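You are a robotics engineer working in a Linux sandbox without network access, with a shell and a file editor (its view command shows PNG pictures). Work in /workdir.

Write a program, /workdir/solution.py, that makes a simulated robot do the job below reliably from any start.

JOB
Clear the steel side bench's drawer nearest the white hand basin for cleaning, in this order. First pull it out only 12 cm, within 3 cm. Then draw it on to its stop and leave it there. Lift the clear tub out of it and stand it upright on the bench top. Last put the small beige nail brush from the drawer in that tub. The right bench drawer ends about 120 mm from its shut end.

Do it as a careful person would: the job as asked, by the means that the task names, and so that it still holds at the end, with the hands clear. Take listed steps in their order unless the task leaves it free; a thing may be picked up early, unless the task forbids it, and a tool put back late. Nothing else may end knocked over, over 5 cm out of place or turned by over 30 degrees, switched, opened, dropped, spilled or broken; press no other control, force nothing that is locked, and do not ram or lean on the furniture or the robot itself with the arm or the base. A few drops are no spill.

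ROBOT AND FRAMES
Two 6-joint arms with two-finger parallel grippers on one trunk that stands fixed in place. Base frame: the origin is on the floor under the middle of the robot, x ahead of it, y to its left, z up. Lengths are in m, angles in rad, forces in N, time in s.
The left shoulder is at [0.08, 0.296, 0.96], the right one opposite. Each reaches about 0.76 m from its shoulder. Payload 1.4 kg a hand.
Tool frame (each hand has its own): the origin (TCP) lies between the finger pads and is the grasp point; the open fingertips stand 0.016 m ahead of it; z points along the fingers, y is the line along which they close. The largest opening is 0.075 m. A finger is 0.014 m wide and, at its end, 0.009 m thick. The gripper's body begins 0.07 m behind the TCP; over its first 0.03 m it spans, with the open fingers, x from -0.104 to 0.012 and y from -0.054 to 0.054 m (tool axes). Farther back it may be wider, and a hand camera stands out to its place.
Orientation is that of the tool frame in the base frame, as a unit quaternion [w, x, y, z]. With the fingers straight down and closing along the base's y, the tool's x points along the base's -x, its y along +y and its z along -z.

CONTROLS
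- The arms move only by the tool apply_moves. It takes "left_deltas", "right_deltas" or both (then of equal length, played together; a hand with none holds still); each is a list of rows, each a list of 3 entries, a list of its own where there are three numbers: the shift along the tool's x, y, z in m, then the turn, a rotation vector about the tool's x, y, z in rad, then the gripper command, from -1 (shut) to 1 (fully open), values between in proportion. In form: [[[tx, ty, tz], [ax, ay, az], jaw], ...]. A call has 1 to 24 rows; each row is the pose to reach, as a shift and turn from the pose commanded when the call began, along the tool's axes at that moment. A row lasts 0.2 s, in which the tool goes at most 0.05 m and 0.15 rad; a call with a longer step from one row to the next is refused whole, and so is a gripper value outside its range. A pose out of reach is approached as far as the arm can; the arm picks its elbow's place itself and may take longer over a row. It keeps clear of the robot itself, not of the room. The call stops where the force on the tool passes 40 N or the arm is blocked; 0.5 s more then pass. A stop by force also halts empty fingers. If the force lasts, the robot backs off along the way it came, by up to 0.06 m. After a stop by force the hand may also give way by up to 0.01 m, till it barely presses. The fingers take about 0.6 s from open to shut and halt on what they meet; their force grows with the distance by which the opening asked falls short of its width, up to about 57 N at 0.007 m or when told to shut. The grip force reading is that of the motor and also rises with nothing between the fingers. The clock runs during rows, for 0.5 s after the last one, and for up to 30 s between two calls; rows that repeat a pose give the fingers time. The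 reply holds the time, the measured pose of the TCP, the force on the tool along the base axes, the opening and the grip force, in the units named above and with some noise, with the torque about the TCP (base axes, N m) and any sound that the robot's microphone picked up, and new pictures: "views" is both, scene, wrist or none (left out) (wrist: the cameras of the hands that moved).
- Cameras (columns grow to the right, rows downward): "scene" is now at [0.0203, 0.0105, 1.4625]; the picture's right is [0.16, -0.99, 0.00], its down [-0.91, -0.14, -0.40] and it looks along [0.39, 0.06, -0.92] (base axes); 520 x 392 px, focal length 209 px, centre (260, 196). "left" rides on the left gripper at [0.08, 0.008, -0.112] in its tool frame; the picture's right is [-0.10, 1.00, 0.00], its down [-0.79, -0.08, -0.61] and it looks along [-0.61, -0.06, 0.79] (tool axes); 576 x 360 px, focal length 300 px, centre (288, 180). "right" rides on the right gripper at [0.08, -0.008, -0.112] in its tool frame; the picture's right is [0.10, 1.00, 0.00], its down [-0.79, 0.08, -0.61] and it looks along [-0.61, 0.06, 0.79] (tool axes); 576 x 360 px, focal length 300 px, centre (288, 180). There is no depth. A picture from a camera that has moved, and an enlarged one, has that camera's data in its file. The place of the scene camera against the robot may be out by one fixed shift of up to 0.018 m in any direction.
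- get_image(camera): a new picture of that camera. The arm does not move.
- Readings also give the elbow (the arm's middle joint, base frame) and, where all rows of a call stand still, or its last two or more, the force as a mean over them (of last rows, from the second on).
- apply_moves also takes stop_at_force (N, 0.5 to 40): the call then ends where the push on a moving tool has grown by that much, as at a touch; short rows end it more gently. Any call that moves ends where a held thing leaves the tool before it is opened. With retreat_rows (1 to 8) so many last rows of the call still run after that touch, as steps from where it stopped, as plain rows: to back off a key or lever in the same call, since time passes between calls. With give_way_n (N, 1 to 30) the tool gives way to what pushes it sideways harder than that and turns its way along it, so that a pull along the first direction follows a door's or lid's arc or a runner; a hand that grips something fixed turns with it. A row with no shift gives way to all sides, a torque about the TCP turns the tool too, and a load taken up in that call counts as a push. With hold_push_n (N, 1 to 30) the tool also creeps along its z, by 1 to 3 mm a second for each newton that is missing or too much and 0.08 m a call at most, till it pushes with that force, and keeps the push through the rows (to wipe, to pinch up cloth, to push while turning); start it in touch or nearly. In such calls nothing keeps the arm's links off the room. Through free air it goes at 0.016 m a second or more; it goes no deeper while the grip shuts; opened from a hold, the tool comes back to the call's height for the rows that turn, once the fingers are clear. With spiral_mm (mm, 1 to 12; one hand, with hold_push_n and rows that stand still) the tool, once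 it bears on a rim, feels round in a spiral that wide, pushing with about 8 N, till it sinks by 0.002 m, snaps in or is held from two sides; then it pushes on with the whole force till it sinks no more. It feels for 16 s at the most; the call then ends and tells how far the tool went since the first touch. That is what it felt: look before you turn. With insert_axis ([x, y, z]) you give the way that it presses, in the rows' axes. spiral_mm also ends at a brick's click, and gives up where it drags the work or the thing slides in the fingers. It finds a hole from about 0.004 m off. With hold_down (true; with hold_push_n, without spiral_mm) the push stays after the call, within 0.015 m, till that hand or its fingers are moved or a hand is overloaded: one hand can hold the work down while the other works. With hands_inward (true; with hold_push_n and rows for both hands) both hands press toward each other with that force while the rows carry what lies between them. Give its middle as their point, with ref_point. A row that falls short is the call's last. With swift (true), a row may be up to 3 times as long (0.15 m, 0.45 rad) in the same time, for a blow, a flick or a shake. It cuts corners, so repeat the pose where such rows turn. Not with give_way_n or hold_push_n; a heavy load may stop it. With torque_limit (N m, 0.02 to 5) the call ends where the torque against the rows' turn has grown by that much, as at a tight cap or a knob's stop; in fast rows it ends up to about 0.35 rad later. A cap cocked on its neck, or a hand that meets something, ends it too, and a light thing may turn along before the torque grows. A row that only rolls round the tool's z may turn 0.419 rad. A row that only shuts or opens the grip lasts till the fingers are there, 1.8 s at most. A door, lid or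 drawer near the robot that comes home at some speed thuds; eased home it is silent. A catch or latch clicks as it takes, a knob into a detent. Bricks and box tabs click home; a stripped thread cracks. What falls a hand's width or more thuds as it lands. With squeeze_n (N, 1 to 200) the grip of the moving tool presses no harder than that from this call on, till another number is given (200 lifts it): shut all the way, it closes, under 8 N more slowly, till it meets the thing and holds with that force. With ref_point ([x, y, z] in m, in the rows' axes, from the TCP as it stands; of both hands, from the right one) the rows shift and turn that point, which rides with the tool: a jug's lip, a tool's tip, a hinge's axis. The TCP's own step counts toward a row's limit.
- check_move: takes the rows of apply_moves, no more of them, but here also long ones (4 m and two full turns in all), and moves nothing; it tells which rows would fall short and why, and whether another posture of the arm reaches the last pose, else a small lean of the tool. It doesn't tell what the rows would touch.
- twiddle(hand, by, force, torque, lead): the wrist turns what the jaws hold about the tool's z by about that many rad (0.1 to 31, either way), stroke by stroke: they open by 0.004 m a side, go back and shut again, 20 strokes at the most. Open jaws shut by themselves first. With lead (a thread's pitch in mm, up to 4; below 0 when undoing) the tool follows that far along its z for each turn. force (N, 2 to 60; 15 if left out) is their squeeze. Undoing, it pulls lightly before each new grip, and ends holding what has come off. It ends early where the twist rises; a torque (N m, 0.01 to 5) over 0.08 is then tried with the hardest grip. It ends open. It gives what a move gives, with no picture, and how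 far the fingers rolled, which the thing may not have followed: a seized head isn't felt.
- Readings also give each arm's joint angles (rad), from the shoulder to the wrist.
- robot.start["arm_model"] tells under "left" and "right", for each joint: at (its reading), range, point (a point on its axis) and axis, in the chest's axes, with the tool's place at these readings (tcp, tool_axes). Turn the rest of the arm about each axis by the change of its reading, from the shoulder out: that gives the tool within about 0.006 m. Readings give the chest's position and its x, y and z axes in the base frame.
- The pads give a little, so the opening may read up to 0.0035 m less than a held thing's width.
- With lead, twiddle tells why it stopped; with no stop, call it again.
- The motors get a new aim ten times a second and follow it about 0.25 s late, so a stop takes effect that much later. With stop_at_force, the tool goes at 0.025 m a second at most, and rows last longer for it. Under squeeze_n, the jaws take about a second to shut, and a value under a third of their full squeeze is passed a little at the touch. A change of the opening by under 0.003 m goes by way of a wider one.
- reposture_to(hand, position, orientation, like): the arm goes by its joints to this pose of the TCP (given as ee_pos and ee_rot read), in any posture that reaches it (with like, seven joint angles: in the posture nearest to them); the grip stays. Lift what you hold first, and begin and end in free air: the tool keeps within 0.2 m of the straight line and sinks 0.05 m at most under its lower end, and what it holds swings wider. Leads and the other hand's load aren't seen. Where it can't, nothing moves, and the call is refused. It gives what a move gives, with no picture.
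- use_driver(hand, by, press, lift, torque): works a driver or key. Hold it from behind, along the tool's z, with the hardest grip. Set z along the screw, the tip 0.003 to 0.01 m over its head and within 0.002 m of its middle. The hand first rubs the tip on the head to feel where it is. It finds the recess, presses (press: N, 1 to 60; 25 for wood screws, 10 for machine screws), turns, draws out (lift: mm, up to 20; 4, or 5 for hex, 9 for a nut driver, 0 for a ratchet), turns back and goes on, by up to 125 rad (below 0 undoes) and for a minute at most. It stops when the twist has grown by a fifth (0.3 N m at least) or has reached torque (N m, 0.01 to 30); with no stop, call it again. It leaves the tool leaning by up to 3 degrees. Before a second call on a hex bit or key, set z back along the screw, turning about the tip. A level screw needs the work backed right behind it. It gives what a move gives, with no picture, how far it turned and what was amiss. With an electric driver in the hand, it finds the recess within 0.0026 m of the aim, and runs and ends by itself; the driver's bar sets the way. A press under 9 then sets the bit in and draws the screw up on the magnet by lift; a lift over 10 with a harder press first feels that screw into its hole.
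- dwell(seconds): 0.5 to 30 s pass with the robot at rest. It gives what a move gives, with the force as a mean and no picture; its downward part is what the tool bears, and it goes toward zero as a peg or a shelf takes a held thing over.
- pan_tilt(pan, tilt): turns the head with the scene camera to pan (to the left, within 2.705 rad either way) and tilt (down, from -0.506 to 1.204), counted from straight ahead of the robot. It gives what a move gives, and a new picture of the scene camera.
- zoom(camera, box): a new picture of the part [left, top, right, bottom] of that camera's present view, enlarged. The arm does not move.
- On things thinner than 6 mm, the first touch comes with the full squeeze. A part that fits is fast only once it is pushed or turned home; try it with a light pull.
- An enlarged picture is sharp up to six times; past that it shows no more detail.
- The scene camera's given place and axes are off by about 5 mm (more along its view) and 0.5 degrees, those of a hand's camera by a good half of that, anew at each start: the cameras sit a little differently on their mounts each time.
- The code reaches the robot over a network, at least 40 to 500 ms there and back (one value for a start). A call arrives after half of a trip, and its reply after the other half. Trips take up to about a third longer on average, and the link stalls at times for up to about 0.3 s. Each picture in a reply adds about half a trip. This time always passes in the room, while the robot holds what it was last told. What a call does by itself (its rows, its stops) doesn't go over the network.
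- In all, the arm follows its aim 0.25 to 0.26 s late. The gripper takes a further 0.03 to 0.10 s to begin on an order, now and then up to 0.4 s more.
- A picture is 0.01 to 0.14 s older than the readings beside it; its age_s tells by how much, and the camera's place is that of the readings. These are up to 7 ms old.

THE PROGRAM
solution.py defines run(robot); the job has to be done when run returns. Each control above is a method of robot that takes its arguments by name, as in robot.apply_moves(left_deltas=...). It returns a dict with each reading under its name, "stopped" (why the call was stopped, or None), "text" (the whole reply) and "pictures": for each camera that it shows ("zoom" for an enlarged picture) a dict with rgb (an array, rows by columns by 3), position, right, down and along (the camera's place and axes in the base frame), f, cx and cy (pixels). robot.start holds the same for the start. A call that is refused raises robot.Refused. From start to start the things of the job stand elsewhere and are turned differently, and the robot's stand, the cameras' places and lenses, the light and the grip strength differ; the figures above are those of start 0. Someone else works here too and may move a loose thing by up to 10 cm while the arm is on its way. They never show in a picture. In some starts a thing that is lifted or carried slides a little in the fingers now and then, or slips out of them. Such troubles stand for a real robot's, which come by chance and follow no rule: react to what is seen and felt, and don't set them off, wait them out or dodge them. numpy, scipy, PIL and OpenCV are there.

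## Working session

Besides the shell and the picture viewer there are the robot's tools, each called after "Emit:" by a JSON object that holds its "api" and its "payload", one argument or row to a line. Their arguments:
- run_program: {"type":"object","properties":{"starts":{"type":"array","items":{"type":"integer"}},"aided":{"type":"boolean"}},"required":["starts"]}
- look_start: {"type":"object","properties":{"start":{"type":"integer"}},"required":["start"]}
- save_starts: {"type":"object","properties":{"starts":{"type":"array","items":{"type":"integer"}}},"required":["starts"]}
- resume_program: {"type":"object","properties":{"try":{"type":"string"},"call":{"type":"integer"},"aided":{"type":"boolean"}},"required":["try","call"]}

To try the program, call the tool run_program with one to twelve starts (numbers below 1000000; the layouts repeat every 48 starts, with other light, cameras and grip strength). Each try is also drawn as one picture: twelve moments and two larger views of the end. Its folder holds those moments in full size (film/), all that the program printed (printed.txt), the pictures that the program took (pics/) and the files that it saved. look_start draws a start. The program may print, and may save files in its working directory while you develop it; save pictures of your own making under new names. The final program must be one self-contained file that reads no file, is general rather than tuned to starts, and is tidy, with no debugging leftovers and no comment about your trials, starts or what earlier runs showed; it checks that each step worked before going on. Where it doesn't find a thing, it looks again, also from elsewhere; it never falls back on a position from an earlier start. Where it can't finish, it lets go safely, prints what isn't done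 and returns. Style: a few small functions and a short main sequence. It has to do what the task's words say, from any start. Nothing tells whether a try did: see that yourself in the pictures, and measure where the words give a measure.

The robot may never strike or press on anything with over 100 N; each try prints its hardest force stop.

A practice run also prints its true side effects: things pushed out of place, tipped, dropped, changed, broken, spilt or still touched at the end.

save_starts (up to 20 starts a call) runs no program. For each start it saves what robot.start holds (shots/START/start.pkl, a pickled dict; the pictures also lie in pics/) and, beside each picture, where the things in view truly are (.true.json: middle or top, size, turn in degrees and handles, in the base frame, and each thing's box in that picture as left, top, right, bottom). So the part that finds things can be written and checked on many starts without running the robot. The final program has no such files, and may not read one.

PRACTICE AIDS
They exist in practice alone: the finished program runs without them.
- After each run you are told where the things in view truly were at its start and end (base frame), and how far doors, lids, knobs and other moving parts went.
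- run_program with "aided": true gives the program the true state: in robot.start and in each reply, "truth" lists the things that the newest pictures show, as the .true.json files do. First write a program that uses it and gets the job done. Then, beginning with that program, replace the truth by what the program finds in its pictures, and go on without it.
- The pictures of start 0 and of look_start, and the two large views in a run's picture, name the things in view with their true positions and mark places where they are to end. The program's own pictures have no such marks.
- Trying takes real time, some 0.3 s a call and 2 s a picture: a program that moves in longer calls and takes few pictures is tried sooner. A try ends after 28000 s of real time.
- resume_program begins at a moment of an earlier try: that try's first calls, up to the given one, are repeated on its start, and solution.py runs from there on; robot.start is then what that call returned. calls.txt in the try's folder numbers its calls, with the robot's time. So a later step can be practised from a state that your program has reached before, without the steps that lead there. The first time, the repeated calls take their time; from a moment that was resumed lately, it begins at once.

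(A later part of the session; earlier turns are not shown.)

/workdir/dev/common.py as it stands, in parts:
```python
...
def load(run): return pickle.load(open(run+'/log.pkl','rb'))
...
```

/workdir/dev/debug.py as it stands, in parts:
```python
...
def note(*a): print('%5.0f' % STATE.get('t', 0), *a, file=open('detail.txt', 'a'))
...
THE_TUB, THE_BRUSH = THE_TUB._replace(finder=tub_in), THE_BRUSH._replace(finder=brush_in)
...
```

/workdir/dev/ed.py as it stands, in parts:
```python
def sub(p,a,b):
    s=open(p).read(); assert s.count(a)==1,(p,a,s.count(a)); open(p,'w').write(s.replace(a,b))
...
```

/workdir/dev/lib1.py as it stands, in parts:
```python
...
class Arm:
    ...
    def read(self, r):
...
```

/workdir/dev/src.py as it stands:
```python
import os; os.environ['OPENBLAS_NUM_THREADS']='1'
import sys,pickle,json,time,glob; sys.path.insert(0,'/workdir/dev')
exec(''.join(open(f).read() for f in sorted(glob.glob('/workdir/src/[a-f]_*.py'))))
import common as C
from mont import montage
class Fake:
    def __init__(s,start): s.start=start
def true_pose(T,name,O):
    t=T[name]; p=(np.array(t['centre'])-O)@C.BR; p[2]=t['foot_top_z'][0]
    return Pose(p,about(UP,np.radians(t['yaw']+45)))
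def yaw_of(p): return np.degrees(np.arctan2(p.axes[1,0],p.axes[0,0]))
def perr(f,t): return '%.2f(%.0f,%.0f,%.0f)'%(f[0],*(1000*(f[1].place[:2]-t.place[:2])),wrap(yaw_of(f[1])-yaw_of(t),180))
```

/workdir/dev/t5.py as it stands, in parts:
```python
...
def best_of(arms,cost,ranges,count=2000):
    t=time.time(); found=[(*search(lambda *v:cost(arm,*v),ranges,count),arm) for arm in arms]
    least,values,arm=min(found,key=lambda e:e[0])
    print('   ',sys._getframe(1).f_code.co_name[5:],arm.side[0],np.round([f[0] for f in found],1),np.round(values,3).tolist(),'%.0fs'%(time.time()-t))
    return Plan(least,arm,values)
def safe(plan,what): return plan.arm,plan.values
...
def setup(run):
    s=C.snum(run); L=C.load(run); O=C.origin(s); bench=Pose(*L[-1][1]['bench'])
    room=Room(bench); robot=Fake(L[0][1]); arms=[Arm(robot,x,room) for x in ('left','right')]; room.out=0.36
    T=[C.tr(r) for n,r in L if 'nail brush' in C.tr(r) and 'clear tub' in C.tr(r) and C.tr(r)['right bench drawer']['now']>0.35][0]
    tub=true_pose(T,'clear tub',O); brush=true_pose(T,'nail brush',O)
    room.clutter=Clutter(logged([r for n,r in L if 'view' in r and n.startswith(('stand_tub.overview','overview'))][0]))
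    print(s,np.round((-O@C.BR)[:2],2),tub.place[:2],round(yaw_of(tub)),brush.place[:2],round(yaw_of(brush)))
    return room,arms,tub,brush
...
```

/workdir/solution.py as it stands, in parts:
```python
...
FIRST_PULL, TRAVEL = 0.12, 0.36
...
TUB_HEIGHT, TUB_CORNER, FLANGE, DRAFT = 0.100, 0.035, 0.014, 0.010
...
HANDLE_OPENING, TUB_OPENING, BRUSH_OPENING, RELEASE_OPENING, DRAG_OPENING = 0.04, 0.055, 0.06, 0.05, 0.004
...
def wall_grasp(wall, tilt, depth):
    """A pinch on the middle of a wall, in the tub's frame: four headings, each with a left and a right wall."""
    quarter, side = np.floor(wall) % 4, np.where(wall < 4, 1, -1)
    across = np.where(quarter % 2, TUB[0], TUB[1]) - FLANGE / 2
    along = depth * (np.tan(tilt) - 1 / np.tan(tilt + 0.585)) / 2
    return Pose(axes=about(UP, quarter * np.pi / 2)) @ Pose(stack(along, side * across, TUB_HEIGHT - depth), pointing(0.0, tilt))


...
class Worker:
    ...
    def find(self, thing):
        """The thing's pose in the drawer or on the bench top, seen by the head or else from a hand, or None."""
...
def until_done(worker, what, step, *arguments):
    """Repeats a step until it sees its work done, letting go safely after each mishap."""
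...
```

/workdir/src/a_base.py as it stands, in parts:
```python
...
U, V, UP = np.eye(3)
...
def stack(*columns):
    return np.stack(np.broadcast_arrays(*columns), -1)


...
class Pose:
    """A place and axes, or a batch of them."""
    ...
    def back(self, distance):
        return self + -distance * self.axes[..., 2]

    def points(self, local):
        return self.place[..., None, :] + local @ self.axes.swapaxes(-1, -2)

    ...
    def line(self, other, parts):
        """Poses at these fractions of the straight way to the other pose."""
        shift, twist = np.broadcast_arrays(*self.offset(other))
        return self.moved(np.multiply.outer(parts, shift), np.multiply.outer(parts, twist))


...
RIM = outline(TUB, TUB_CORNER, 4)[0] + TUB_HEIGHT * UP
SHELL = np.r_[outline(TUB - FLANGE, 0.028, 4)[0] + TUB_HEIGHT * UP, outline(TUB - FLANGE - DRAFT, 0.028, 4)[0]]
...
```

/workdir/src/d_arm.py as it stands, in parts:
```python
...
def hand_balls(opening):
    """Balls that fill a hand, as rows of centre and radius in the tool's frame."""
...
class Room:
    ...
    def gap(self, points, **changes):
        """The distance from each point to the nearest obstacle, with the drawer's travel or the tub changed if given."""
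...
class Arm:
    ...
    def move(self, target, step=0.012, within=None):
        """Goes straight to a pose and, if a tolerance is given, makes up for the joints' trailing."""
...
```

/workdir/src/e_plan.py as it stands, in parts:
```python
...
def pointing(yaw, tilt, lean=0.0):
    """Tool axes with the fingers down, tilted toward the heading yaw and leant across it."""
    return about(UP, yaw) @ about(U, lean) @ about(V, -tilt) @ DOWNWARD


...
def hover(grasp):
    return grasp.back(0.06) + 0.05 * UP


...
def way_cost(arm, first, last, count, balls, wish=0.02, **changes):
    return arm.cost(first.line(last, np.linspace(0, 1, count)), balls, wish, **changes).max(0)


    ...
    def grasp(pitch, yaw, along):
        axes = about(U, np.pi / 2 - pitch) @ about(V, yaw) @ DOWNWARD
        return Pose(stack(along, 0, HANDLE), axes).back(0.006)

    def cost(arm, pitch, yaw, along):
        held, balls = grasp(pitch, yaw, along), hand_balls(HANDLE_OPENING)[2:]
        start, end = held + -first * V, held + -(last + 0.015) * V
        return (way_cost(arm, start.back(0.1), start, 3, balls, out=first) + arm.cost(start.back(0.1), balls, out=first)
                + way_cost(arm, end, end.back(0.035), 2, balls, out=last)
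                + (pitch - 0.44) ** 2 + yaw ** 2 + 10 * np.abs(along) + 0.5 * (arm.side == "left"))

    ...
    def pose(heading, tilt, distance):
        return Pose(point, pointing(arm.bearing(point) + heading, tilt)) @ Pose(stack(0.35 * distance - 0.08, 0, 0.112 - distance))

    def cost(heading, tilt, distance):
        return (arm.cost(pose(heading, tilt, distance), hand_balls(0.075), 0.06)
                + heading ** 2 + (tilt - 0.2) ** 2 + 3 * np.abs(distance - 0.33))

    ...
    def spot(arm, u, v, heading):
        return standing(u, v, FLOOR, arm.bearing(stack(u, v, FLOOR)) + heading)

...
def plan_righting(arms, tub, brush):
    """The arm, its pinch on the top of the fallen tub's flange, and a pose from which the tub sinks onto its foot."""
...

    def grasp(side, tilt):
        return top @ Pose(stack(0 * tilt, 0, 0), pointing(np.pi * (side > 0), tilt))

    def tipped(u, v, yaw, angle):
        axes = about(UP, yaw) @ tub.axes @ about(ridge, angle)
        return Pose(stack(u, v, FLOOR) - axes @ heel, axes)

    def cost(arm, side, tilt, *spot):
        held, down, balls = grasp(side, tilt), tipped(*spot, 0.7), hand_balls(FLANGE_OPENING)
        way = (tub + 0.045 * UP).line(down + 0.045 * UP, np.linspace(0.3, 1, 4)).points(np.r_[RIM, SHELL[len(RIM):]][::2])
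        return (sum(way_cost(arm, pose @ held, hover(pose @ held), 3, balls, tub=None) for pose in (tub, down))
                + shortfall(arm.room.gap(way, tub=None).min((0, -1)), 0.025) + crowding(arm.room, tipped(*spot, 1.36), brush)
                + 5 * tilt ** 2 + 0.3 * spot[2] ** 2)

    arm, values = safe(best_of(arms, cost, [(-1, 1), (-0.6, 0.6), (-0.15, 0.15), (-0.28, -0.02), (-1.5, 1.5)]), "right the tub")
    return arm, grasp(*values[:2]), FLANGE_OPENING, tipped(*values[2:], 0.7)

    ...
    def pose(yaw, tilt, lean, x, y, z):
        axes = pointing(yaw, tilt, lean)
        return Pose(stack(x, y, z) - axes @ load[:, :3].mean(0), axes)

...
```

```bash
cd /workdir; cat src/f_steps.py; cat dev/drop.py dev/debug.py dev/ly5.py
```

```text
# ---------------------------------------------------------------- the job

Thing = namedtuple("Thing", "name finder symmetry")
THE_TUB, THE_BRUSH = Thing("the tub", tub_in, np.pi / 2), Thing("the brush", brush_in, np.pi)
THE_FALLEN_TUB = Thing("the fallen tub", lambda view, floor: (0.0, None), 0.0)  # One picture is too little to place it.
SEEN, ATTEMPTS = 0.33, 10


class Worker:
    """The robot at the bench, with what it knows of the room."""

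    MIDDLES = {FLOOR: np.array([0, -0.14, 0.74]), TOP: np.array([-0.1, 0.2, 0.88])}

    def __init__(self, robot):
        self.robot, self.head, self.mishaps = robot, Head(robot), 0
        self.room = Room(self.head.find_bench())
        self.arms = [Arm(robot, side, self.room) for side in ("left", "right")]

    def rest(self, but=None):
        for arm in self.arms:
            if arm is not but:
                arm.rest()

    def let_go(self):
        for arm in self.arms:
            for _ in range(3 if arm.busy else 0):
                with suppress(Failed, self.robot.Refused):
                    arm.let_go()
                    break

    def overview(self, floor):
        return self.head.look(self.room, self.arms, self.MIDDLES[floor], 0.36 if floor < WALL else 0.5)

    def survey(self, arm, point):
        self.rest(but=arm)
        arm.opening = 0.075
        arm.travel(plan_survey(arm, point))
        return arm.look()

    def find(self, thing):
        """The thing's pose in the drawer or on the bench top, seen by the head or else from a hand, or None."""
        self.rest()
        for arm in (None, *self.arms):
            found = [thing.finder(self.survey(arm, middle) if arm else self.overview(floor), floor)
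                     for floor, middle in self.MIDDLES.items()]
            score, pose = max(found, key=lambda entry: entry[0])
            if score > SEEN:
                return pose
        return None

    def check_unmoved(self, thing, pose, arm):
        """Makes sure that neither the hand's camera nor the head now sees the thing elsewhere."""
        floor = pose.place[2]
        score, new = max(thing.finder(arm.look(), floor), thing.finder(self.overview(floor), floor), key=lambda entry: entry[0])
        require(score < SEEN or followed(thing, pose, new)[1] < 0.025, f"{thing.name} was moved")

    def approach(self, thing, pose, plan):
        """Has a close look at a thing and puts the open fingers round it. Returns its pose and the plan."""
        for _ in range(3):
            arm, grasp, opening, *way = plan(pose)
            score, new = thing.finder(self.survey(arm, pose.place + 0.04 * UP), pose.place[2])
            pose, moved = followed(thing, pose, new) if score > SEEN else (pose, 0.0)
            if moved < 0.01:
                break
        require(moved < 0.02, f"{thing.name} did not stay in its place")
        arm.opening = opening
        arm.travel(hover(pose @ grasp))
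        self.check_unmoved(thing, pose, arm)
        arm.move(hover(pose @ grasp), within=0.004)
        arm.move(pose @ grasp, within=0.004)
        return pose, arm, *way


def followed(thing, old, new):
    """The new pose, turned as little from the old one as the thing's symmetry allows, and how far apart they are."""
    shift, twist = old.offset(new)
    yaw = wrap(twist[2], thing.symmetry)
    return old.moved(shift, yaw * UP), norm(shift) + 0.06 * abs(yaw)


def pull_drawer(worker, goal):
    """True if the drawer stands at this travel; otherwise pulls it there."""
    room = worker.room
    worker.rest()
    if room.out > 0:
        shown, out = drawer_in(worker.overview(FLOOR))
        if shown > 25:
            room.out = min(out, TRAVEL)
    if abs(room.out - goal) < (0.008 if goal == TRAVEL else 0.02):
        return True
    arm, grasp = plan_pull(worker.arms, room.out, goal)
    handle = grasp + -room.out * V
    arm.opening = HANDLE_OPENING
    arm.travel(handle.back(0.1))
    arm.look()
    arm.move(handle.back(0.05))
    arm.look()
    arm.move(handle.back(0.04), within=0.003)
    arm.move(handle)
    arm.take(0.005, 0.017, "the handle")
    shut = arm.pose + room.out * V
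    room.out = goal
    arm.move(shut + -goal * V, within=None if goal == TRAVEL else 0.005)
    for _ in range(12 if goal == TRAVEL else 0):
        before = arm.pose
        arm.move(before + -0.007 * V)
        if (before.place - arm.pose.place) @ V < 0.003:
            break
    require(arm.width > 0.005, "the handle slipped from the fingers")
    arm.release(HANDLE_OPENING)
    arm.move(arm.pose.back(0.035))
    return False


def right_tub(worker):
    """Takes the tub that lies on its side in the drawer by its flange, and tips it back onto its foot."""
    views = [worker.survey(arm, worker.MIDDLES[FLOOR]) for arm in worker.arms]
    brush = worker.find(THE_BRUSH)
    score, tub = fallen_tub_in(views + [worker.overview(FLOOR)])
    require(score > SEEN, "the tub was not found")
    worker.room.tub = tub
    tub, arm, down = worker.approach(THE_FALLEN_TUB, tub, lambda pose: plan_righting(worker.arms, pose, brush))
    arm.move(arm.pose.back(-0.018))
    arm.take(0.001, 0.012, "the tub's flange")
    held = tub.inverse() @ arm.pose
    arm.lift(sag=0.03)
    arm.move(tub @ held + 0.045 * UP)
    arm.move(down @ held + 0.045 * UP, within=0.01)
    arm.settle(down @ held)
    arm.release(0.075)
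    arm.move(hover(arm.pose))


def stand_tub(worker):
    """True if the tub stands on the bench top; otherwise carries it there, or a stage toward it."""
    room = worker.room
    room.tub = tub = worker.find(THE_TUB)
    if tub is None:
        return right_tub(worker)
    if tub.place[2] > WALL and tub.place[1] > 0.06:
        return True
    brush = None
    if tub.place[2] < WALL:
        brush = worker.find(THE_BRUSH)
        worker.rest()
        room.clutter = Clutter(worker.overview(TOP))
    tub, arm, goal, tip = worker.approach(THE_TUB, tub, lambda pose: plan_tub(worker.arms, pose, brush))
    arm.take(0.001, 0.025, "the tub")
    held = tub.inverse() @ arm.pose
    free, high, over, down = (pose @ held for pose in tub_way(tub, held, goal, tip))
    arm.lift(sag=0.03)
    arm.move(free)
    arm.move(high, 0.02, within=0.015)
    arm.move(over, 0.02, within=0.01)
    arm.settle(down)
    arm.release(TUB_OPENING)
    room.tub = goal
    arm.move(hover(arm.pose))
    return False


def carry_brush(worker, arm, brush, tub):
    """Takes the brush that lies between the fingers and lets it go low inside the tub."""
    arm.take(0.025, 0.045, "the brush")
    arm.load = brush_balls(brush.inverse() @ arm.pose)
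    release = tub @ safe(plan_release(arm, arm.load, tub), "put the brush in the tub")[1]
    arm.lift(sag=0.006)
    arm.move(hover(arm.pose))
    arm.move(raised(arm.pose), 0.02)
    arm.travel(release + 0.08 * UP)
    worker.check_unmoved(THE_TUB, tub, arm)
    arm.move(release + 0.08 * UP, within=0.004)
    arm.move(release)
    arm.release(RELEASE_OPENING)
    arm.move(arm.pose + 0.09 * UP)


def put_brush(worker):
    """True if the brush lies in the tub on the bench top; otherwise puts it there."""
    if not stand_tub(worker):
        return False
    tub, brush = worker.room.tub, worker.find(THE_BRUSH)
    require(brush, "the brush was not found")
    if brush.place[2] > WALL and beyond_flange((tub.inverse() @ brush).place) < 0.005:
        return True
    limit = 3 / (1 + worker.mishaps)
    brush, arm, drag = worker.approach(THE_BRUSH, brush, lambda pose: plan_brush(worker.arms, pose, tub, limit))
    if drag is None:
        carry_brush(worker, arm, brush, tub)
    else:
        arm.move(arm.pose + -0.022 * UP)
        arm.move(arm.pose + drag)
        arm.release(DRAG_OPENING)
        arm.move(hover(arm.pose))
    return False


def until_done(worker, what, step, *arguments):
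    """Repeats a step until it sees its work done, letting go safely after each mishap."""
    for _ in range(ATTEMPTS):
        try:
            if step(worker, *arguments):
                return
        except (Failed, worker.robot.Refused) as mishap:
            print(f"Trouble while trying to {what}: {mishap}")
            worker.mishaps += 1
            worker.let_go()
    with suppress(Failed, worker.robot.Refused):
        worker.rest()
    raise Failed(f"could not {what}, nor do what comes after")


def run(robot):
    try:
        worker = Worker(robot)
        until_done(worker, "pull the drawer out 12 cm", pull_drawer, FIRST_PULL)
        until_done(worker, "draw the drawer to its stop", pull_drawer, TRAVEL)
        until_done(worker, "stand the tub on the bench top", stand_tub)
        until_done(worker, "put the brush in the tub", put_brush)
        until_done(worker, "leave the drawer at its stop", pull_drawer, TRAVEL)
        print("Done.")
    except (Failed, robot.Refused) as reason:
        print("Not done:", reason)


def run(robot):
    worker = Worker(robot); room = worker.room
    until_done(worker, "pull", pull_drawer, TRAVEL)
    rng = np.random.default_rng(int(abs(robot.start['left_ee_pos'][0]) * 1e4))
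    plans = {}
    for k in range(4):
        tub = worker.find(THE_TUB)
        t = TRUTH['clear tub']; print('tub', np.round((np.array(t['centre']) - STATE['O']) @ BR, 3), t['tilt'], t['foot_top_z'], 'found' if tub else 'not found')
        if t['tilt'] > 8 or not tub or k == 3: break
        room.clutter = room.clutter or Clutter(worker.overview(TOP))
        def plan(pose):
            def cost(arm, *grip):
                held = wall_grasp(*grip); free, high, _, _ = tub_way(pose, held, standing(0 * grip[0], 0.1, TOP, 0 * grip[0]), 0 * grip[0])
                return way_cost(arm, hover(pose @ held), pose @ held, 3, hand_balls(TUB_OPENING), tub=pose) + arm.cost(high @ held, hand_balls(FLANGE)) + 2 * (grip[1] - 0.9) ** 2 + 40 * (0.035 - grip[2])
            arm, grip = safe(best_of(worker.arms, cost, [(0, 7.999), (0, 1.1), (0.014, 0.035)]), 'x')
            return arm, wall_grasp(*grip), TUB_OPENING
        try:
            tub, arm = worker.approach(THE_TUB, tub, plan)
            arm.take(0.001, 0.025, "the tub")
            held = tub.inverse() @ arm.pose
            free, high, over, down = (pose @ held for pose in tub_way(tub, held, standing(0, 0.1, TOP, 0), 0.0))
            arm.lift(sag=0.03); arm.move(free); part = rng.uniform(0.6, 1.0)
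            arm.move(free.line(high, part), 0.02)
            for n in (6, 3, 1):
                r = robot.apply_moves(**{arm.side + '_deltas': [[[0, 0, 0], [0, 0, 0], -1]] * 5}, squeeze_n=n)
                if r[arm.side + '_width'] < 0.001: break
            print('drop from', round(part, 2), 'at', n, r[arm.side + '_width'])
            robot.apply_moves(**{arm.side + '_deltas': [[[0, 0, 0], [0, 0, 0], 0.4]] * 3}, squeeze_n=200)
            arm.aim = arm.reading; arm.release(TUB_OPENING); arm.move(hover(arm.pose))
        except Failed as e:
            print(e); worker.let_go()


# ================================================================ debug add-on
import pickle, time, traceback, sys
np.set_printoptions(precision=3, suppress=True, linewidth=170)
LOG, TRUTH, STATE = [], {}, {}
BR = np.column_stack([unit(np.array([1., -1, 0])), unit(np.array([1., 1, 0])), UP])
def note(*a): print('%5.0f' % STATE.get('t', 0), *a, file=open('detail.txt', 'a'))
def yaw_of(p): return np.degrees(np.arctan2(p.axes[1, 0], p.axes[0, 0]))
def true_pose(name):
    t = TRUTH.get(name)
    if t is None or 'O' not in STATE: return None
    p = (np.array(t['centre']) - STATE['O']) @ BR; p[2] = t['foot_top_z'][0]
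    return Pose(p, about(UP, np.radians(t['yaw'] + 45)))
def caller():
    f = sys._getframe(2); names = []
    while f:
        if f.f_code.co_name not in ('call', 'wrapped', 'run', '_run', '<lambda>', '_play', '<module>', 'until_done', '_glide', '<listcomp>', 'best_of', '_grip') and f.f_code.co_filename == caller.__code__.co_filename: names.append(f.f_code.co_name)
        f = f.f_back
    return '.'.join(names[::-1])
class Spy:
    def __init__(s, robot): s.robot, s.start, s.Refused, s.n = robot, robot.start, robot.Refused, 0; s.take('start', robot.start)
    def take(s, name, r):
        STATE['t'] = r.get('t', STATE.get('t', 0))
        for t in r.get('truth', []) or []:
            TRUTH[t['name']] = t
            if t['name'] == 'right bench drawer' and 'O' not in STATE:
                STATE['O'] = (np.array(t['handles'][0]) + t['now'] * BR[:, 1]) * [1, 1, 0]
        LOG.append((name, r))
    def __getattr__(s, name):
        def call(**kw):
            try: r = getattr(s.robot, name)(**kw)
            except s.Refused as e: note('TEXT refused', name, e); raise
            s.n += 1; who = caller(); s.take(who, r)
            if name == 'reposture_to': note('#%d reposture' % s.n, kw['hand'], np.round(1000 * (np.array(kw['position']) - r[kw['hand'] + '_ee_pos'])), [l[:150] for l in r['text'].split('\n') if not l.startswith(('t:', 'left_', 'right_', 'chest', 'head', 'truth'))])
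            if name == 'apply_moves':
                side = [k for k in kw if k.endswith('deltas')][0][:-7]
                STATE['last'] = '#%d %s %s rows %d f %s w %.4f g %.0f %s' % (s.n, who, side[0], len(kw[side + '_deltas']), np.round(np.array(r[side + '_wrist_force']) @ BR).astype(int), r[side + '_width'], r[side + '_gripper_force'], r['stopped'] or '')
                for l in r['text'].split('\n'):
                    if not l.startswith(('t:', 'left', 'right', 'chest', 'head', 'truth')): note('TEXT', l[:200])
            return r
        return call
def after(owner, name, fn):
    old = getattr(owner, name) if owner else globals()[name]
    def wrapped(*a, **k):
        r = old(*a, **k); fn(r, *a); return r
    setattr(owner, name, wrapped) if owner else globals().__setitem__(name, wrapped)
def show_find(name):
    def fn(r, view, floor, *a):
        t = true_pose(name) if floor else None
        e = '' if t is None else 'err %s %.0f tilt %s' % (np.round(1000 * (r[1].place - t.place)), wrap(yaw_of(r[1]) - yaw_of(t), 180), TRUTH[name].get('tilt'))
        note('  find', name, 'head' if view.place[2] > 1.4 else 'hand', floor, '%.2f' % r[0], r[1].place, '%.0f' % yaw_of(r[1]), e)
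    return fn
after(None, 'tub_in', show_find('clear tub')); after(None, 'brush_in', show_find('nail brush'))
THE_TUB, THE_BRUSH = THE_TUB._replace(finder=tub_in), THE_BRUSH._replace(finder=brush_in)
after(None, 'drawer_in', lambda r, *a: note('  drawer', np.round(r, 3), TRUTH.get('right bench drawer', {}).get('now')))
def show_reg(r, c, view, *a):
    note('  reg %.0f' % r, np.round(np.degrees(c.error[:-3]), 1), np.round(1000 * c.error[-3:]))
    LOG[-1][1]['view'] = (view.place, view.axes, view)
after(Correction, 'register', show_reg)
def show_bench(r, *a):
    STATE['bench'] = r
    if 'O' in STATE: note('  bench err', np.round(1000 * (r.place - STATE['O']) @ BR), np.round(yaw_of(r) + 45, 2), 'base', (-STATE['O'] @ BR)[:2])
after(Head, 'find_bench', show_bench)
def held_note(a):
    if a.opening > 0 or a.width < 0.012: return ''
    n = 'nail brush' if a.width > 0.027 else 'clear tub'; t = TRUTH.get(n)
    if not t or 'O' not in STATE: return ''
    c = (np.array(t['centre']) - STATE['O']) @ BR
    return '| in hand %s foot %.3f tilt %s' % (np.round(1000 * (c - a.pose.place) @ a.pose.axes).astype(int), t['foot_top_z'][0], t['tilt'])
after(Arm, '_play', lambda r, a, *k: note(STATE['last'], 'at', a.pose.place, 'lag', np.round(1000 * (a.aim.place - a.reading.place)).astype(int), '%.0f' % np.degrees(norm(a.aim.offset(a.reading)[1])), held_note(a)))
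_search = search
def search(cost, ranges, count=2000):
    t = time.time(); r = _search(cost, ranges, count); who = caller().split('.')[-1]
    if who != 'travel' or r[0] > 3: note('  search', who, '%.1f' % r[0], np.round(r[1], 3).tolist())
    return r
_Failed = Failed.__init__
def _failed(s, *a): _Failed(s, *a); note('FAILED', *a)
Failed.__init__ = _failed
_run = run
def run(robot):
    try:
        _run(Spy(robot))
    except Exception:
        print(traceback.format_exc()[-700:])
    if TRUTH:
        t, b = true_pose('clear tub'), true_pose('nail brush')
        if t and b: print('END out', TRUTH['right bench drawer']['now'], 'tub', t.place, TRUTH['clear tub']['tilt'], 'brush', b.place - t.place)
    for n, r in LOG:
        if 'view' in r: r['view'] = r['view'][:2] + (r['view'][2].seen,)
    b = STATE.get('bench', Pose())
    pickle.dump(LOG + [('bench', {'bench': (b.place, b.axes)})], open('log.pkl', 'wb'))
exec(open("/workdir/dev/t5.py").read().rsplit("\nif __name__",1)[0])
P=pickle.load(open('/workdir/dev/lyp.pkl','rb'))
for run in sys.argv[1:] or P:
    room,arms,_,brush=setup('runs/'+run); tub=Pose(*P[run]); print('  lying',tub.place.round(3),tub.axes[:,2].round(2))
    arm,held,o,down=plan_righting(arms,tub,brush); b=hand_balls(o)
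    print('   pick',(tub@held).place.round(3),(tub@held).axes[:,2].round(2),margins(arm,tub@held,b),'\n   down',(down@held).place.round(3),(down@held).axes[:,2].round(2),margins(arm,down@held,b),'tilt %.0f'%np.degrees(np.arccos(down.axes[2,2])),'low %.3f'%down.points(SHELL)[:,2].min(),np.linalg.det(held.axes).round(2))
```

```bash
cd /workdir; cat dev/t5.py dev/ed.py dev/s.sh dev/ev.py dev/d.sh; ls runs | tail -20; python3 dev/ly5.py
```

```text
exec(open('/workdir/dev/src.py').read())
_best=best_of
def best_of(arms,cost,ranges,count=2000):
    t=time.time(); found=[(*search(lambda *v:cost(arm,*v),ranges,count),arm) for arm in arms]
    least,values,arm=min(found,key=lambda e:e[0])
    print('   ',sys._getframe(1).f_code.co_name[5:],arm.side[0],np.round([f[0] for f in found],1),np.round(values,3).tolist(),'%.0fs'%(time.time()-t))
    return Plan(least,arm,values)
def safe(plan,what): return plan.arm,plan.values
def margins(arm,pose,balls,**ch):
    joints,spare,_=arm.chain.inverse(pose); play=np.minimum(joints-arm.chain.limits[:,0],arm.chain.limits[:,1]-joints)
    c,r=arm.balls(pose,balls); g=arm.room.gap(c,**ch)-r
    return 'gap %.0f(b%d) spare %.0f play %.2f(j%d)'%(1000*g.min(),g.argmin(),1000*spare,play.min(),play.argmin())
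def show_tub(arm,tub,held,goal,tip):
    free,high,over,down=tub_way(tub,held,goal,tip); o=hand_balls(TUB_OPENING)
    print('       pick',margins(arm,tub@held,o,tub=tub),'| high',margins(arm,high@held,o),'| down',margins(arm,down@held,o,tub=goal),'| up',margins(arm,hover(down@held),o,tub=goal),'| rim %.0f'%(1000*arm.room.gap(goal.points(RIM),tub=None).min()))
def logged(r):
    v=View(list(r['pictures'].values())[0]); v.place,v.axes,v.seen=r['view']; return v
def setup(run):
    s=C.snum(run); L=C.load(run); O=C.origin(s); bench=Pose(*L[-1][1]['bench'])
    room=Room(bench); robot=Fake(L[0][1]); arms=[Arm(robot,x,room) for x in ('left','right')]; room.out=0.36
    T=[C.tr(r) for n,r in L if 'nail brush' in C.tr(r) and 'clear tub' in C.tr(r) and C.tr(r)['right bench drawer']['now']>0.35][0]
    tub=true_pose(T,'clear tub',O); brush=true_pose(T,'nail brush',O)
    room.clutter=Clutter(logged([r for n,r in L if 'view' in r and n.startswith(('stand_tub.overview','overview'))][0]))
    print(s,np.round((-O@C.BR)[:2],2),tub.place[:2],round(yaw_of(tub)),brush.place[:2],round(yaw_of(brush)))
    return room,arms,tub,brush
if __name__=='__main__':
  for run in sys.argv[1:]:
    room,arms,tub,brush=setup('runs/'+run)
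    for _ in range(4):
        arm,held,_,goal,tip=plan_tub(arms,tub,brush); show_tub(arm,tub,held,goal,tip); tub=goal
        if tub.place[2]>WALL: break
    room.tub=goal
    arm,held,_,drag=plan_brush(arms,brush,goal,3); print(drag); print('       ',margins(arm,brush@held,hand_balls(BRUSH_OPENING))); load=brush_balls(held)
    rel=plan_release(arm,load,goal).values; print('       ',margins(arm,goal@rel,hand_balls(RELEASE_OPENING)),'brush z',np.round(rel.points(load[:,:3])[[0,-1],2],3))
def sub(p,a,b):
    s=open(p).read(); assert s.count(a)==1,(p,a,s.count(a)); open(p,'w').write(s.replace(a,b))
def cut(p,a,b):
    s=open(p).read(); i=s.index(a); j=s.index(b,i) if b else len(s); open(p,'w').write(s[:i]+s[j:]); return s[i:j]
A,B,Cf,D,E,F=('/workdir/src/%s.py'%n for n in ('a_base','b_chain','c_find','d_arm','e_plan','f_steps'))
#!/bin/bash
# s.sh RUNNUMBER : one-line summaries
for d in /workdir/runs/$1_start*; do echo "== ${d##*/} T=$(grep -c 'stand_tub.take' $d/detail.txt) B=$(grep -c 'carry_brush.take' $d/detail.txt) P=$(grep -c 'pull_drawer.take' $d/detail.txt) t=$(tail -1 $d/detail.txt | cut -c1-5)"; grep -E 'TEXT' $d/detail.txt | cut -c1-160 | head -6; cat $d/printed.txt | cut -c1-160; done
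import sys,glob,re,pickle,numpy as np
sys.path.insert(0,'/workdir/dev')
np.set_printoptions(precision=3,suppress=True,linewidth=170)
BR=np.column_stack([np.array([1.,-1,0])/2**.5,np.array([1.,1,0])/2**.5,[0,0,1]])
for run in sorted(glob.glob('/workdir/runs/%s*'%sys.argv[1]),key=lambda r:int(r.split('start')[-1])):
    D=open(run+'/detail.txt').read().split('\n'); L=pickle.load(open(run+'/log.pkl','rb'))
    out=[run.split('start')[-1].ljust(3)]
    # plan costs
    for what in ('plan_tub','plan_brush','plan_drag'):
        c=[float(l.split()[3]) for l in D if 'search '+what in l]
        if c: out.append(what[5]+':'+','.join('%.1f'%min(a,b) for a,b in zip(c[::2],c[1::2]))[:40])
    # slides
    seg=[];segs=[]
    for l in D:
        m=re.search(r'in hand \[(.*?)\] foot \S+ tilt (\S+)',l)
        if '.take' in l: seg=[];segs.append((l.split()[2][0]+l.split()[3],seg))
        if m: seg.append([float(x) for x in m.group(1).split()]+[float(m.group(2))])
    out.append(' '.join('%s%.0f/%.0f'%(n,np.linalg.norm(np.array(s)[:,:3]-s[0][:3],axis=1).max(),np.array(s)[:,3].max() if n[0]=='s' else 0) for n,s in segs if s))
    f=max(np.linalg.norm(r[s+'_wrist_force']) for n,r in L if 'left_wrist_force' in r for s in('left','right'))
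    out.append('F%.0f'%f)
    last={}
    for i,(n,r) in enumerate(L):
        for t in r.get('truth',[]) or []:
            if t['name'] in('clear tub','nail brush') or 'drawer' not in t['name'] and 'centre' in t:
                c=np.array(t['centre'])@BR
                if t['name'] in last and np.linalg.norm(c-last[t['name']][0])>0.008 and 'pull_drawer' not in n and 'pull_drawer' not in L[last[t['name']][1]][0] and not (r.get('left_gripper_force',0)>20 or r.get('right_gripper_force',0)>20):
                    out.append('[%d %s %s %s]'%(i,t['name'].split()[-1],'.'.join(n.split('.')[-2:]),np.round(1000*(c-last[t['name']][0])).astype(int).tolist()))
                last[t['name']]=(c,i)
    keys={k[:50] for n,r in L for k in r if re.search('reach|short|clear|block|sound',k)}
    print(' '.join(out),*keys)
#!/bin/bash
# d.sh run [from-pattern]
sed -n "/${2:-.}/,\$p" /workdir/runs/$1/detail.txt | cut -c1-200 | sed 's/pull_drawer/P/; s/stand_tub/T/; s/put_brush/B/; s/carry_brush/c/; s/approach/a/; s/  */ /g; s/\[ /[/g; s/ rows / /; s/ g 0 / /'
021_start40
021_start41
021_start42
021_start43
021_start44
021_start45
021_start46
021_start47
022_start0
022_start1
022_start12
022_start14
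022_start17
022_start26
022_start27
022_start3
022_start33
022_start5
022_start7
022_start9
38 [-0.46 -0.45] [ 0.09  -0.173] 178 [-0.091 -0.101] -160
  lying [-0.014 -0.164  0.748] [-0.62 -0.76  0.21]
    righting r [26.3 18.1] [-0.174, 0.6, -0.026, -0.149, -1.131] 4s
   pick [-0.063 -0.224  0.863] [-0.55  0.22 -0.81] gap 72(b33) spare 72 play 0.38(j3) 
   down [ 0.038 -0.165  0.86 ] [-0.5   0.71 -0.51] gap 49(b33) spare 47 play 0.53(j4) tilt 38 low 0.682 1.0
38 [-0.46 -0.45] [ 0.09  -0.173] 178 [-0.091 -0.101] -160
  lying [ 0.081 -0.246  0.74 ] [-0.06  0.98  0.21]
    righting r [280.1   0.3] [-0.466, 0.247, 0.04, -0.119, 0.004] 3s
   pick [ 0.076 -0.167  0.848] [ 0.23  0.22 -0.95] gap 103(b0) spare 44 play 0.67(j3) 
   down [ 0.044 -0.173  0.851] [ 0.19  0.78 -0.59] gap 70(b20) spare 193 play 0.94(j5) tilt 38 low 0.682 1.0
1 [-0.46 -0.5 ] [ 0.023 -0.136] -82 [-0.134 -0.081] 1
  lying [ 0.042 -0.278  0.743] [0.41 0.89 0.21]
    righting r [210.1   4.9] [0.343, -0.154, 0.007, -0.11, 0.007] 4s
   pick [ 0.075 -0.207  0.854] [ 0.23  0.12 -0.97] gap 82(b1) spare 30 play 0.51(j3) 
   down [-0.017 -0.162  0.853] [ 0.46  0.65 -0.61] gap 76(b23) spare 159 play 0.67(j5) tilt 38 low 0.682 1.0
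9 [-0.46 -0.45] [ 0.031 -0.089] 169 [-0.132 -0.206] 120
  lying [ 0.089 -0.143  0.749] [-0.92  0.34  0.21]
    righting r [1080.3    1.1] [-1.0, 0.465, -0.027, -0.169, -0.002] 4s
   pick [ 0.016 -0.116  0.865] [-0.02  0.49 -0.87] gap 100(b9) spare 38 play 0.76(j3) 
   down [ 0.036 -0.193  0.861] [-0.5   0.67 -0.55] gap 62(b33) spare 58 play 0.56(j4) tilt 38 low 0.682 1.0
14 [-0.41 -0.45] [ 0.042 -0.197] -100 [-0.127 -0.218] -99
  lying [ 0.06  -0.039  0.748] [-0.05 -0.98  0.21]
    righting l [ 56.4 290.2] [0.849, 0.6, -0.013, -0.193, 0.079] 4s
   pick [ 0.056 -0.116  0.863] [ 0.55 -0.2  -0.81] gap 74(b39) spare -27 play 0.21(j2) 
   down [-0.015 -0.127  0.86 ] [ 0.58 -0.64 -0.51] gap 37(b23) spare 34 play 0.60(j4) tilt 38 low 0.682 1.0
17 [-0.46 -0.45] [ 0.069 -0.081] -176 [-0.126 -0.117] -125
  lying [-0.019 -0.27   0.762] [0.6  0.77 0.21]
    righting r [46.6  0. ] [-0.957, 0.001, 0.03, -0.13, -0.003] 3s
   pick [ 0.026 -0.211  0.893] [ 0.13  0.16 -0.98] gap 98(b0) spare 94 play 0.41(j5) 
   down [-0.023 -0.197  0.874] [ 0.49  0.62 -0.61] gap 56(b16) spare 268 play 0.32(j5) tilt 38 low 0.682 1.0
33 [-0.46 -0.45] [ 0.02  -0.215] -91 [-0.127 -0.214] -116
  lying [ 0.042 -0.116  0.748] [ 0.29 -0.93  0.21]
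    righting r [164.5   2. ] [0.158, 0.6, 0.043, -0.156, 0.737] 3s
   pick [ 0.065 -0.19   0.864] [ 0.59  0.   -0.81] gap 103(b0) spare 48 play 0.65(j3) 
   down [-0.014 -0.122  0.86 ] [ 0.85  0.16 -0.51] gap 48(b17) spare 41 play 0.55(j4) tilt 38 low 0.682 1.0
```

```bash
cd /workdir; cat > /tmp/c.py <<'EOF'
exec(open("/workdir/dev/t5.py").read().rsplit("\nif __name__",1)[0])
P=pickle.load(open('/workdir/dev/lyp.pkl','rb'))
run=list(P)[0]; print(list(P))
room,arms,_,brush=setup('runs/'+run); tub=Pose(*P[run])
arm,held,o,down=plan_righting(arms,tub,brush)
pts=np.r_[RIM, SHELL[len(RIM):]][::2]
way=(tub + 0.045 * UP).line(down + 0.045 * UP, np.linspace(0.0, 1, 6)).points(pts)
print(room.gap(way,tub=None).min(-1))
print(room.gap(tub.points(pts),tub=None).min(-1))
print(brush.place, down.place)
for p in (tub,down):
  print(way_cost(arm,p@held,hover(p@held),3,hand_balls(o),tub=None))
EOF
python3 /tmp/c.py
```

```text
['020_start38', '021_start38', '022_start1', '022_start9', '022_start14', '022_start17', '022_start33']
38 [-0.46 -0.45] [ 0.09  -0.173] 178 [-0.091 -0.101] -160
    righting r [26.3 18.1] [-0.174, 0.6, -0.026, -0.149, -1.131] 3s
[0.014 0.018 0.03  0.046 0.059 0.061]
0.014117879887331652
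[-0.091 -0.101  0.681] [ 0.023 -0.162  0.721]
15.957519758693904
5.142951763981346e-08
```

```bash
cd /workdir; cat > /tmp/e.py <<'EOF'
exec(open('/workdir/dev/ed.py').read())
sub(E,'''    def grasp(side, tilt):
        return top @ Pose(stack(0 * tilt, 0, 0), pointing(np.pi * (side > 0), tilt))
''','''    def grasp(side, tilt, along):
        return top @ Pose(stack(along, 0, 0), pointing(np.pi * (side > 0), tilt))
''')
sub(E,'''    def cost(arm, side, tilt, *spot):
        held, down, balls = grasp(side, tilt), tipped''','''    def cost(arm, side, tilt, along, *spot):
        held, down, balls = grasp(side, tilt, along), tipped''')
sub(E,'''                + 5 * tilt ** 2 + 0.3 * spot[2] ** 2)

    arm, values = safe(best_of(arms, cost, [(-1, 1), (-0.6, 0.6), (-0.15, 0.15), (-0.28, -0.02), (-1.5, 1.5)]), "right the tub")
    return arm, grasp(*values[:2]), FLANGE_OPENING, tipped(*values[2:], 0.7)''','''                + 3 * tilt ** 2 + 1000 * along ** 2 + 0.3 * spot[2] ** 2)

    ranges = [(-1, 1), (-1, 1), (-0.04, 0.04), (-0.15, 0.15), (-0.28, -0.02), (-1.5, 1.5)]
    arm, values = safe(best_of(arms, cost, ranges, 3000), "right the tub")
    return arm, grasp(*values[:3]), FLANGE_OPENING, tipped(*values[3:], 0.7)''')
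sub(F,"    arm.move(arm.pose.back(-0.018))\n","    arm.move(arm.pose + -0.016 * UP)\n")
EOF
python3 /tmp/e.py; python3 dev/ly5.py; python3 dev/t5.py 021_start31
```

```text
38 [-0.46 -0.45] [ 0.09  -0.173] 178 [-0.091 -0.101] -160
  lying [-0.014 -0.164  0.748] [-0.62 -0.76  0.21]
    righting l [2.2 4.4] [0.956, 0.741, 0.01, 0.069, -0.149, 1.053] 5s
   pick [-0.071 -0.218  0.863] [ 0.42 -0.55 -0.72] gap 78(b0) spare 40 play 0.82(j3) 
   down [ 0.036 -0.091  0.86 ] [ 0.84 -0.3  -0.45] gap 20(b15) spare 22 play 0.79(j2) tilt 38 low 0.682 1.0
38 [-0.46 -0.45] [ 0.09  -0.173] 178 [-0.091 -0.101] -160
  lying [ 0.081 -0.246  0.74 ] [-0.06  0.98  0.21]
    righting r [2.9 0.2] [-0.776, 0.244, -0.002, 0.005, -0.134, 0.012] 5s
   pick [ 0.074 -0.168  0.848] [ 0.23  0.22 -0.95] gap 105(b0) spare 45 play 0.68(j3) 
   down [ 0.007 -0.189  0.851] [ 0.18  0.78 -0.59] gap 59(b18) spare 227 play 0.86(j2) tilt 38 low 0.682 1.0
1 [-0.46 -0.5 ] [ 0.023 -0.136] -82 [-0.134 -0.081] 1
  lying [ 0.042 -0.278  0.743] [0.41 0.89 0.21]
    righting l [3.1 3.6] [-0.367, 0.966, -0.015, 0.01, -0.13, -0.007] 5s
   pick [ 0.062 -0.201  0.854] [ 0.8  -0.24 -0.56] gap 74(b39) spare 19 play 0.74(j2) 
   down [-0.029 -0.176  0.853] [ 0.94  0.05 -0.35] gap 43(b33) spare 159 play 0.82(j3) tilt 38 low 0.682 1.0
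9 [-0.46 -0.45] [ 0.031 -0.089] 169 [-0.132 -0.206] 120
  lying [ 0.089 -0.143  0.749] [-0.92  0.34  0.21]
    righting r [316.7   0.7] [-0.509, 0.458, -0.004, -0.051, -0.145, -0.012] 5s
   pick [ 0.015 -0.12   0.865] [-0.02  0.48 -0.88] gap 103(b15) spare 40 play 0.76(j3) 
   down [ 0.011 -0.173  0.861] [-0.5   0.67 -0.55] gap 62(b33) spare 69 play 0.58(j4) tilt 38 low 0.682 1.0
14 [-0.41 -0.45] [ 0.042 -0.197] -100 [-0.127 -0.218] -99
  lying [ 0.06  -0.039  0.748] [-0.05 -0.98  0.21]
    righting l [ 1.9 99.4] [0.947, 0.767, 0.009, 0.01, -0.178, 0.052] 5s
   pick [ 0.047 -0.116  0.863] [ 0.69 -0.19 -0.7 ] gap 74(b39) spare 21 play 0.78(j2) 
   down [ 0.002 -0.112  0.86 ] [ 0.69 -0.57 -0.44] gap 30(b17) spare 52 play 0.63(j4) tilt 38 low 0.682 1.0
17 [-0.46 -0.45] [ 0.069 -0.081] -176 [-0.126 -0.117] -125
  lying [-0.019 -0.27   0.762] [0.6  0.77 0.21]
    righting r [2. 0.] [-0.803, 0.0, -0.0, 0.063, -0.132, -0.008] 6s
   pick [ 0.026 -0.211  0.893] [ 0.13  0.16 -0.98] gap 98(b0) spare 94 play 0.41(j5) 
   down [ 0.01  -0.198  0.874] [ 0.49  0.62 -0.61] gap 55(b16) spare 256 play 0.38(j5) tilt 38 low 0.682 1.0
33 [-0.46 -0.45] [ 0.02  -0.215] -91 [-0.127 -0.214] -116
  lying [ 0.042 -0.116  0.748] [ 0.29 -0.93  0.21]
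    righting r [2.6 1.3] [0.067, 0.597, 0.004, 0.043, -0.155, 0.754] 5s
   pick [ 0.062 -0.191  0.864] [ 0.59  0.   -0.81] gap 102(b0) spare 49 play 0.65(j3) 
   down [-0.017 -0.126  0.86 ] [ 0.85  0.17 -0.51] gap 52(b17) spare 48 play 0.55(j4) tilt 38 low 0.682 1.0
31 [-0.46 -0.45] [ 0.077 -0.03 ] -98 [-0.087 -0.166] -152
    tub r [21.   4.4] [2.535, 1.081, 0.014, -0.023, 0.097, 0.437, 0.301] 9s
    tub r [2.8 1.8] [0.055, -0.123, 0.329, -0.248, 0.873, 0.014, -0.111, 0.113, 0.369, 0.417] 10s
    tub r [2.2 2.2] [0.042, -0.084, 0.454, 2.082, 2.268, 0.869, 0.023, -0.029] 22s
       pick gap 15(b17) spare 61 play 0.94(j1) | high gap 30(b33) spare 131 play 1.22(j1) | down gap 16(b18) spare 127 play 1.16(j1) | up gap 23(b33) spare 159 play 1.19(j4) | rim 30
    tub r [2.7 1.7] [5.31, 0.964, 0.015, -0.091, 0.107, -0.41, 0.327] 9s
       pick gap 15(b32) spare 84 play 0.65(j4) | high gap 115(b39) spare 44 play 0.59(j3) | down gap 17(b19) spare 33 play 0.93(j2) | up gap 67(b1) spare 62 play 1.11(j4) | rim 40
    brush l [1.9] [0.862, 0.18, 0.126, -0.419, -0.012, 0.032] 3s
    brush r [0.1] [0.847, -0.018, 0.129, 0.152, 0.027, 0.022] 3s
    release l [1.1] [1.256, 0.877, -0.229, 0.016, 0.007, 0.073] 2s
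    release r [1.4] [2.008, 1.414, 0.008, 0.026, -0.021, 0.084] 2s
None
        gap 17(b33) spare 57 play 0.92(j3)
    release r [1.4] [2.035, 1.415, -0.003, 0.027, -0.021, 0.083] 2s
        gap 15(b11) spare 43 play 1.02(j2) brush z [0.113 0.052]
```

```bash
cd /workdir; python3 - <<'EOF'
s=open('dev/drop.py').read()
s=s.replace("for k in range(4):","for k in range(6):").replace("k == 3","k == 5").replace("if t['tilt'] > 8 or not tub or k == 5","if t['tilt'] > 40 or not tub or k == 5")
s=s.replace("        tub = worker.find(THE_TUB)\n","        room.tub = tub = worker.find(THE_TUB)\n")
s=s.replace("arm.cost(high @ held, hand_balls(FLANGE))","arm.cost(high @ held, hand_balls(FLANGE), tub=None)")
s=s.replace("return arm, wall_grasp(*grip), TUB_OPENING","return arm, wall_grasp(*grip), TUB_OPENING")
s=s.rstrip()+'''
    note('REAL')
    try:
        until_done(worker, "stand the tub on the bench top", stand_tub)
        until_done(worker, "put the brush in the tub", put_brush)
        until_done(worker, "leave the drawer at its stop", pull_drawer, TRAVEL)
        print("Done.")
    except (Failed, robot.Refused) as reason:
        print("Not done:", reason)
'''
open('dev/drop2.py','w').write(s)
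EOF
cat dev/drop2.py | head -40; cat src/[a-f]_*.py dev/drop2.py dev/debug.py > solution.py; python3 -m py_compile solution.py
```

```text
def run(robot):
    worker = Worker(robot); room = worker.room
    until_done(worker, "pull", pull_drawer, TRAVEL)
    rng = np.random.default_rng(int(abs(robot.start['left_ee_pos'][0]) * 1e4))
    plans = {}
    for k in range(6):
        room.tub = tub = worker.find(THE_TUB)
        t = TRUTH['clear tub']; print('tub', np.round((np.array(t['centre']) - STATE['O']) @ BR, 3), t['tilt'], t['foot_top_z'], 'found' if tub else 'not found')
        if t['tilt'] > 40 or not tub or k == 5: break
        room.clutter = room.clutter or Clutter(worker.overview(TOP))
        def plan(pose):
            def cost(arm, *grip):
                held = wall_grasp(*grip); free, high, _, _ = tub_way(pose, held, standing(0 * grip[0], 0.1, TOP, 0 * grip[0]), 0 * grip[0])
                return way_cost(arm, hover(pose @ held), pose @ held, 3, hand_balls(TUB_OPENING), tub=pose) + arm.cost(high @ held, hand_balls(FLANGE), tub=None) + 2 * (grip[1] - 0.9) ** 2 + 40 * (0.035 - grip[2])
            arm, grip = safe(best_of(worker.arms, cost, [(0, 7.999), (0, 1.1), (0.014, 0.035)]), 'x')
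            return arm, wall_grasp(*grip), TUB_OPENING
        try:
            tub, arm = worker.approach(THE_TUB, tub, plan)
            arm.take(0.001, 0.025, "the tub")
            held = tub.inverse() @ arm.pose
            free, high, over, down = (pose @ held for pose in tub_way(tub, held, standing(0, 0.1, TOP, 0), 0.0))
            arm.lift(sag=0.03); arm.move(free); part = rng.uniform(0.6, 1.0)
            arm.move(free.line(high, part), 0.02)
            for n in (6, 3, 1):
                r = robot.apply_moves(**{arm.side + '_deltas': [[[0, 0, 0], [0, 0, 0], -1]] * 5}, squeeze_n=n)
                if r[arm.side + '_width'] < 0.001: break
            print('drop from', round(part, 2), 'at', n, r[arm.side + '_width'])
            robot.apply_moves(**{arm.side + '_deltas': [[[0, 0, 0], [0, 0, 0], 0.4]] * 3}, squeeze_n=200)
            arm.aim = arm.reading; arm.release(TUB_OPENING); arm.move(hover(arm.pose))
        except Failed as e:
            print(e); worker.let_go()
    note('REAL')
    try:
        until_done(worker, "stand the tub on the bench top", stand_tub)
        until_done(worker, "put the brush in the tub", put_brush)
        until_done(worker, "leave the drawer at its stop", pull_drawer, TRAVEL)
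        print("Done.")
    except (Failed, robot.Refused) as reason:
```

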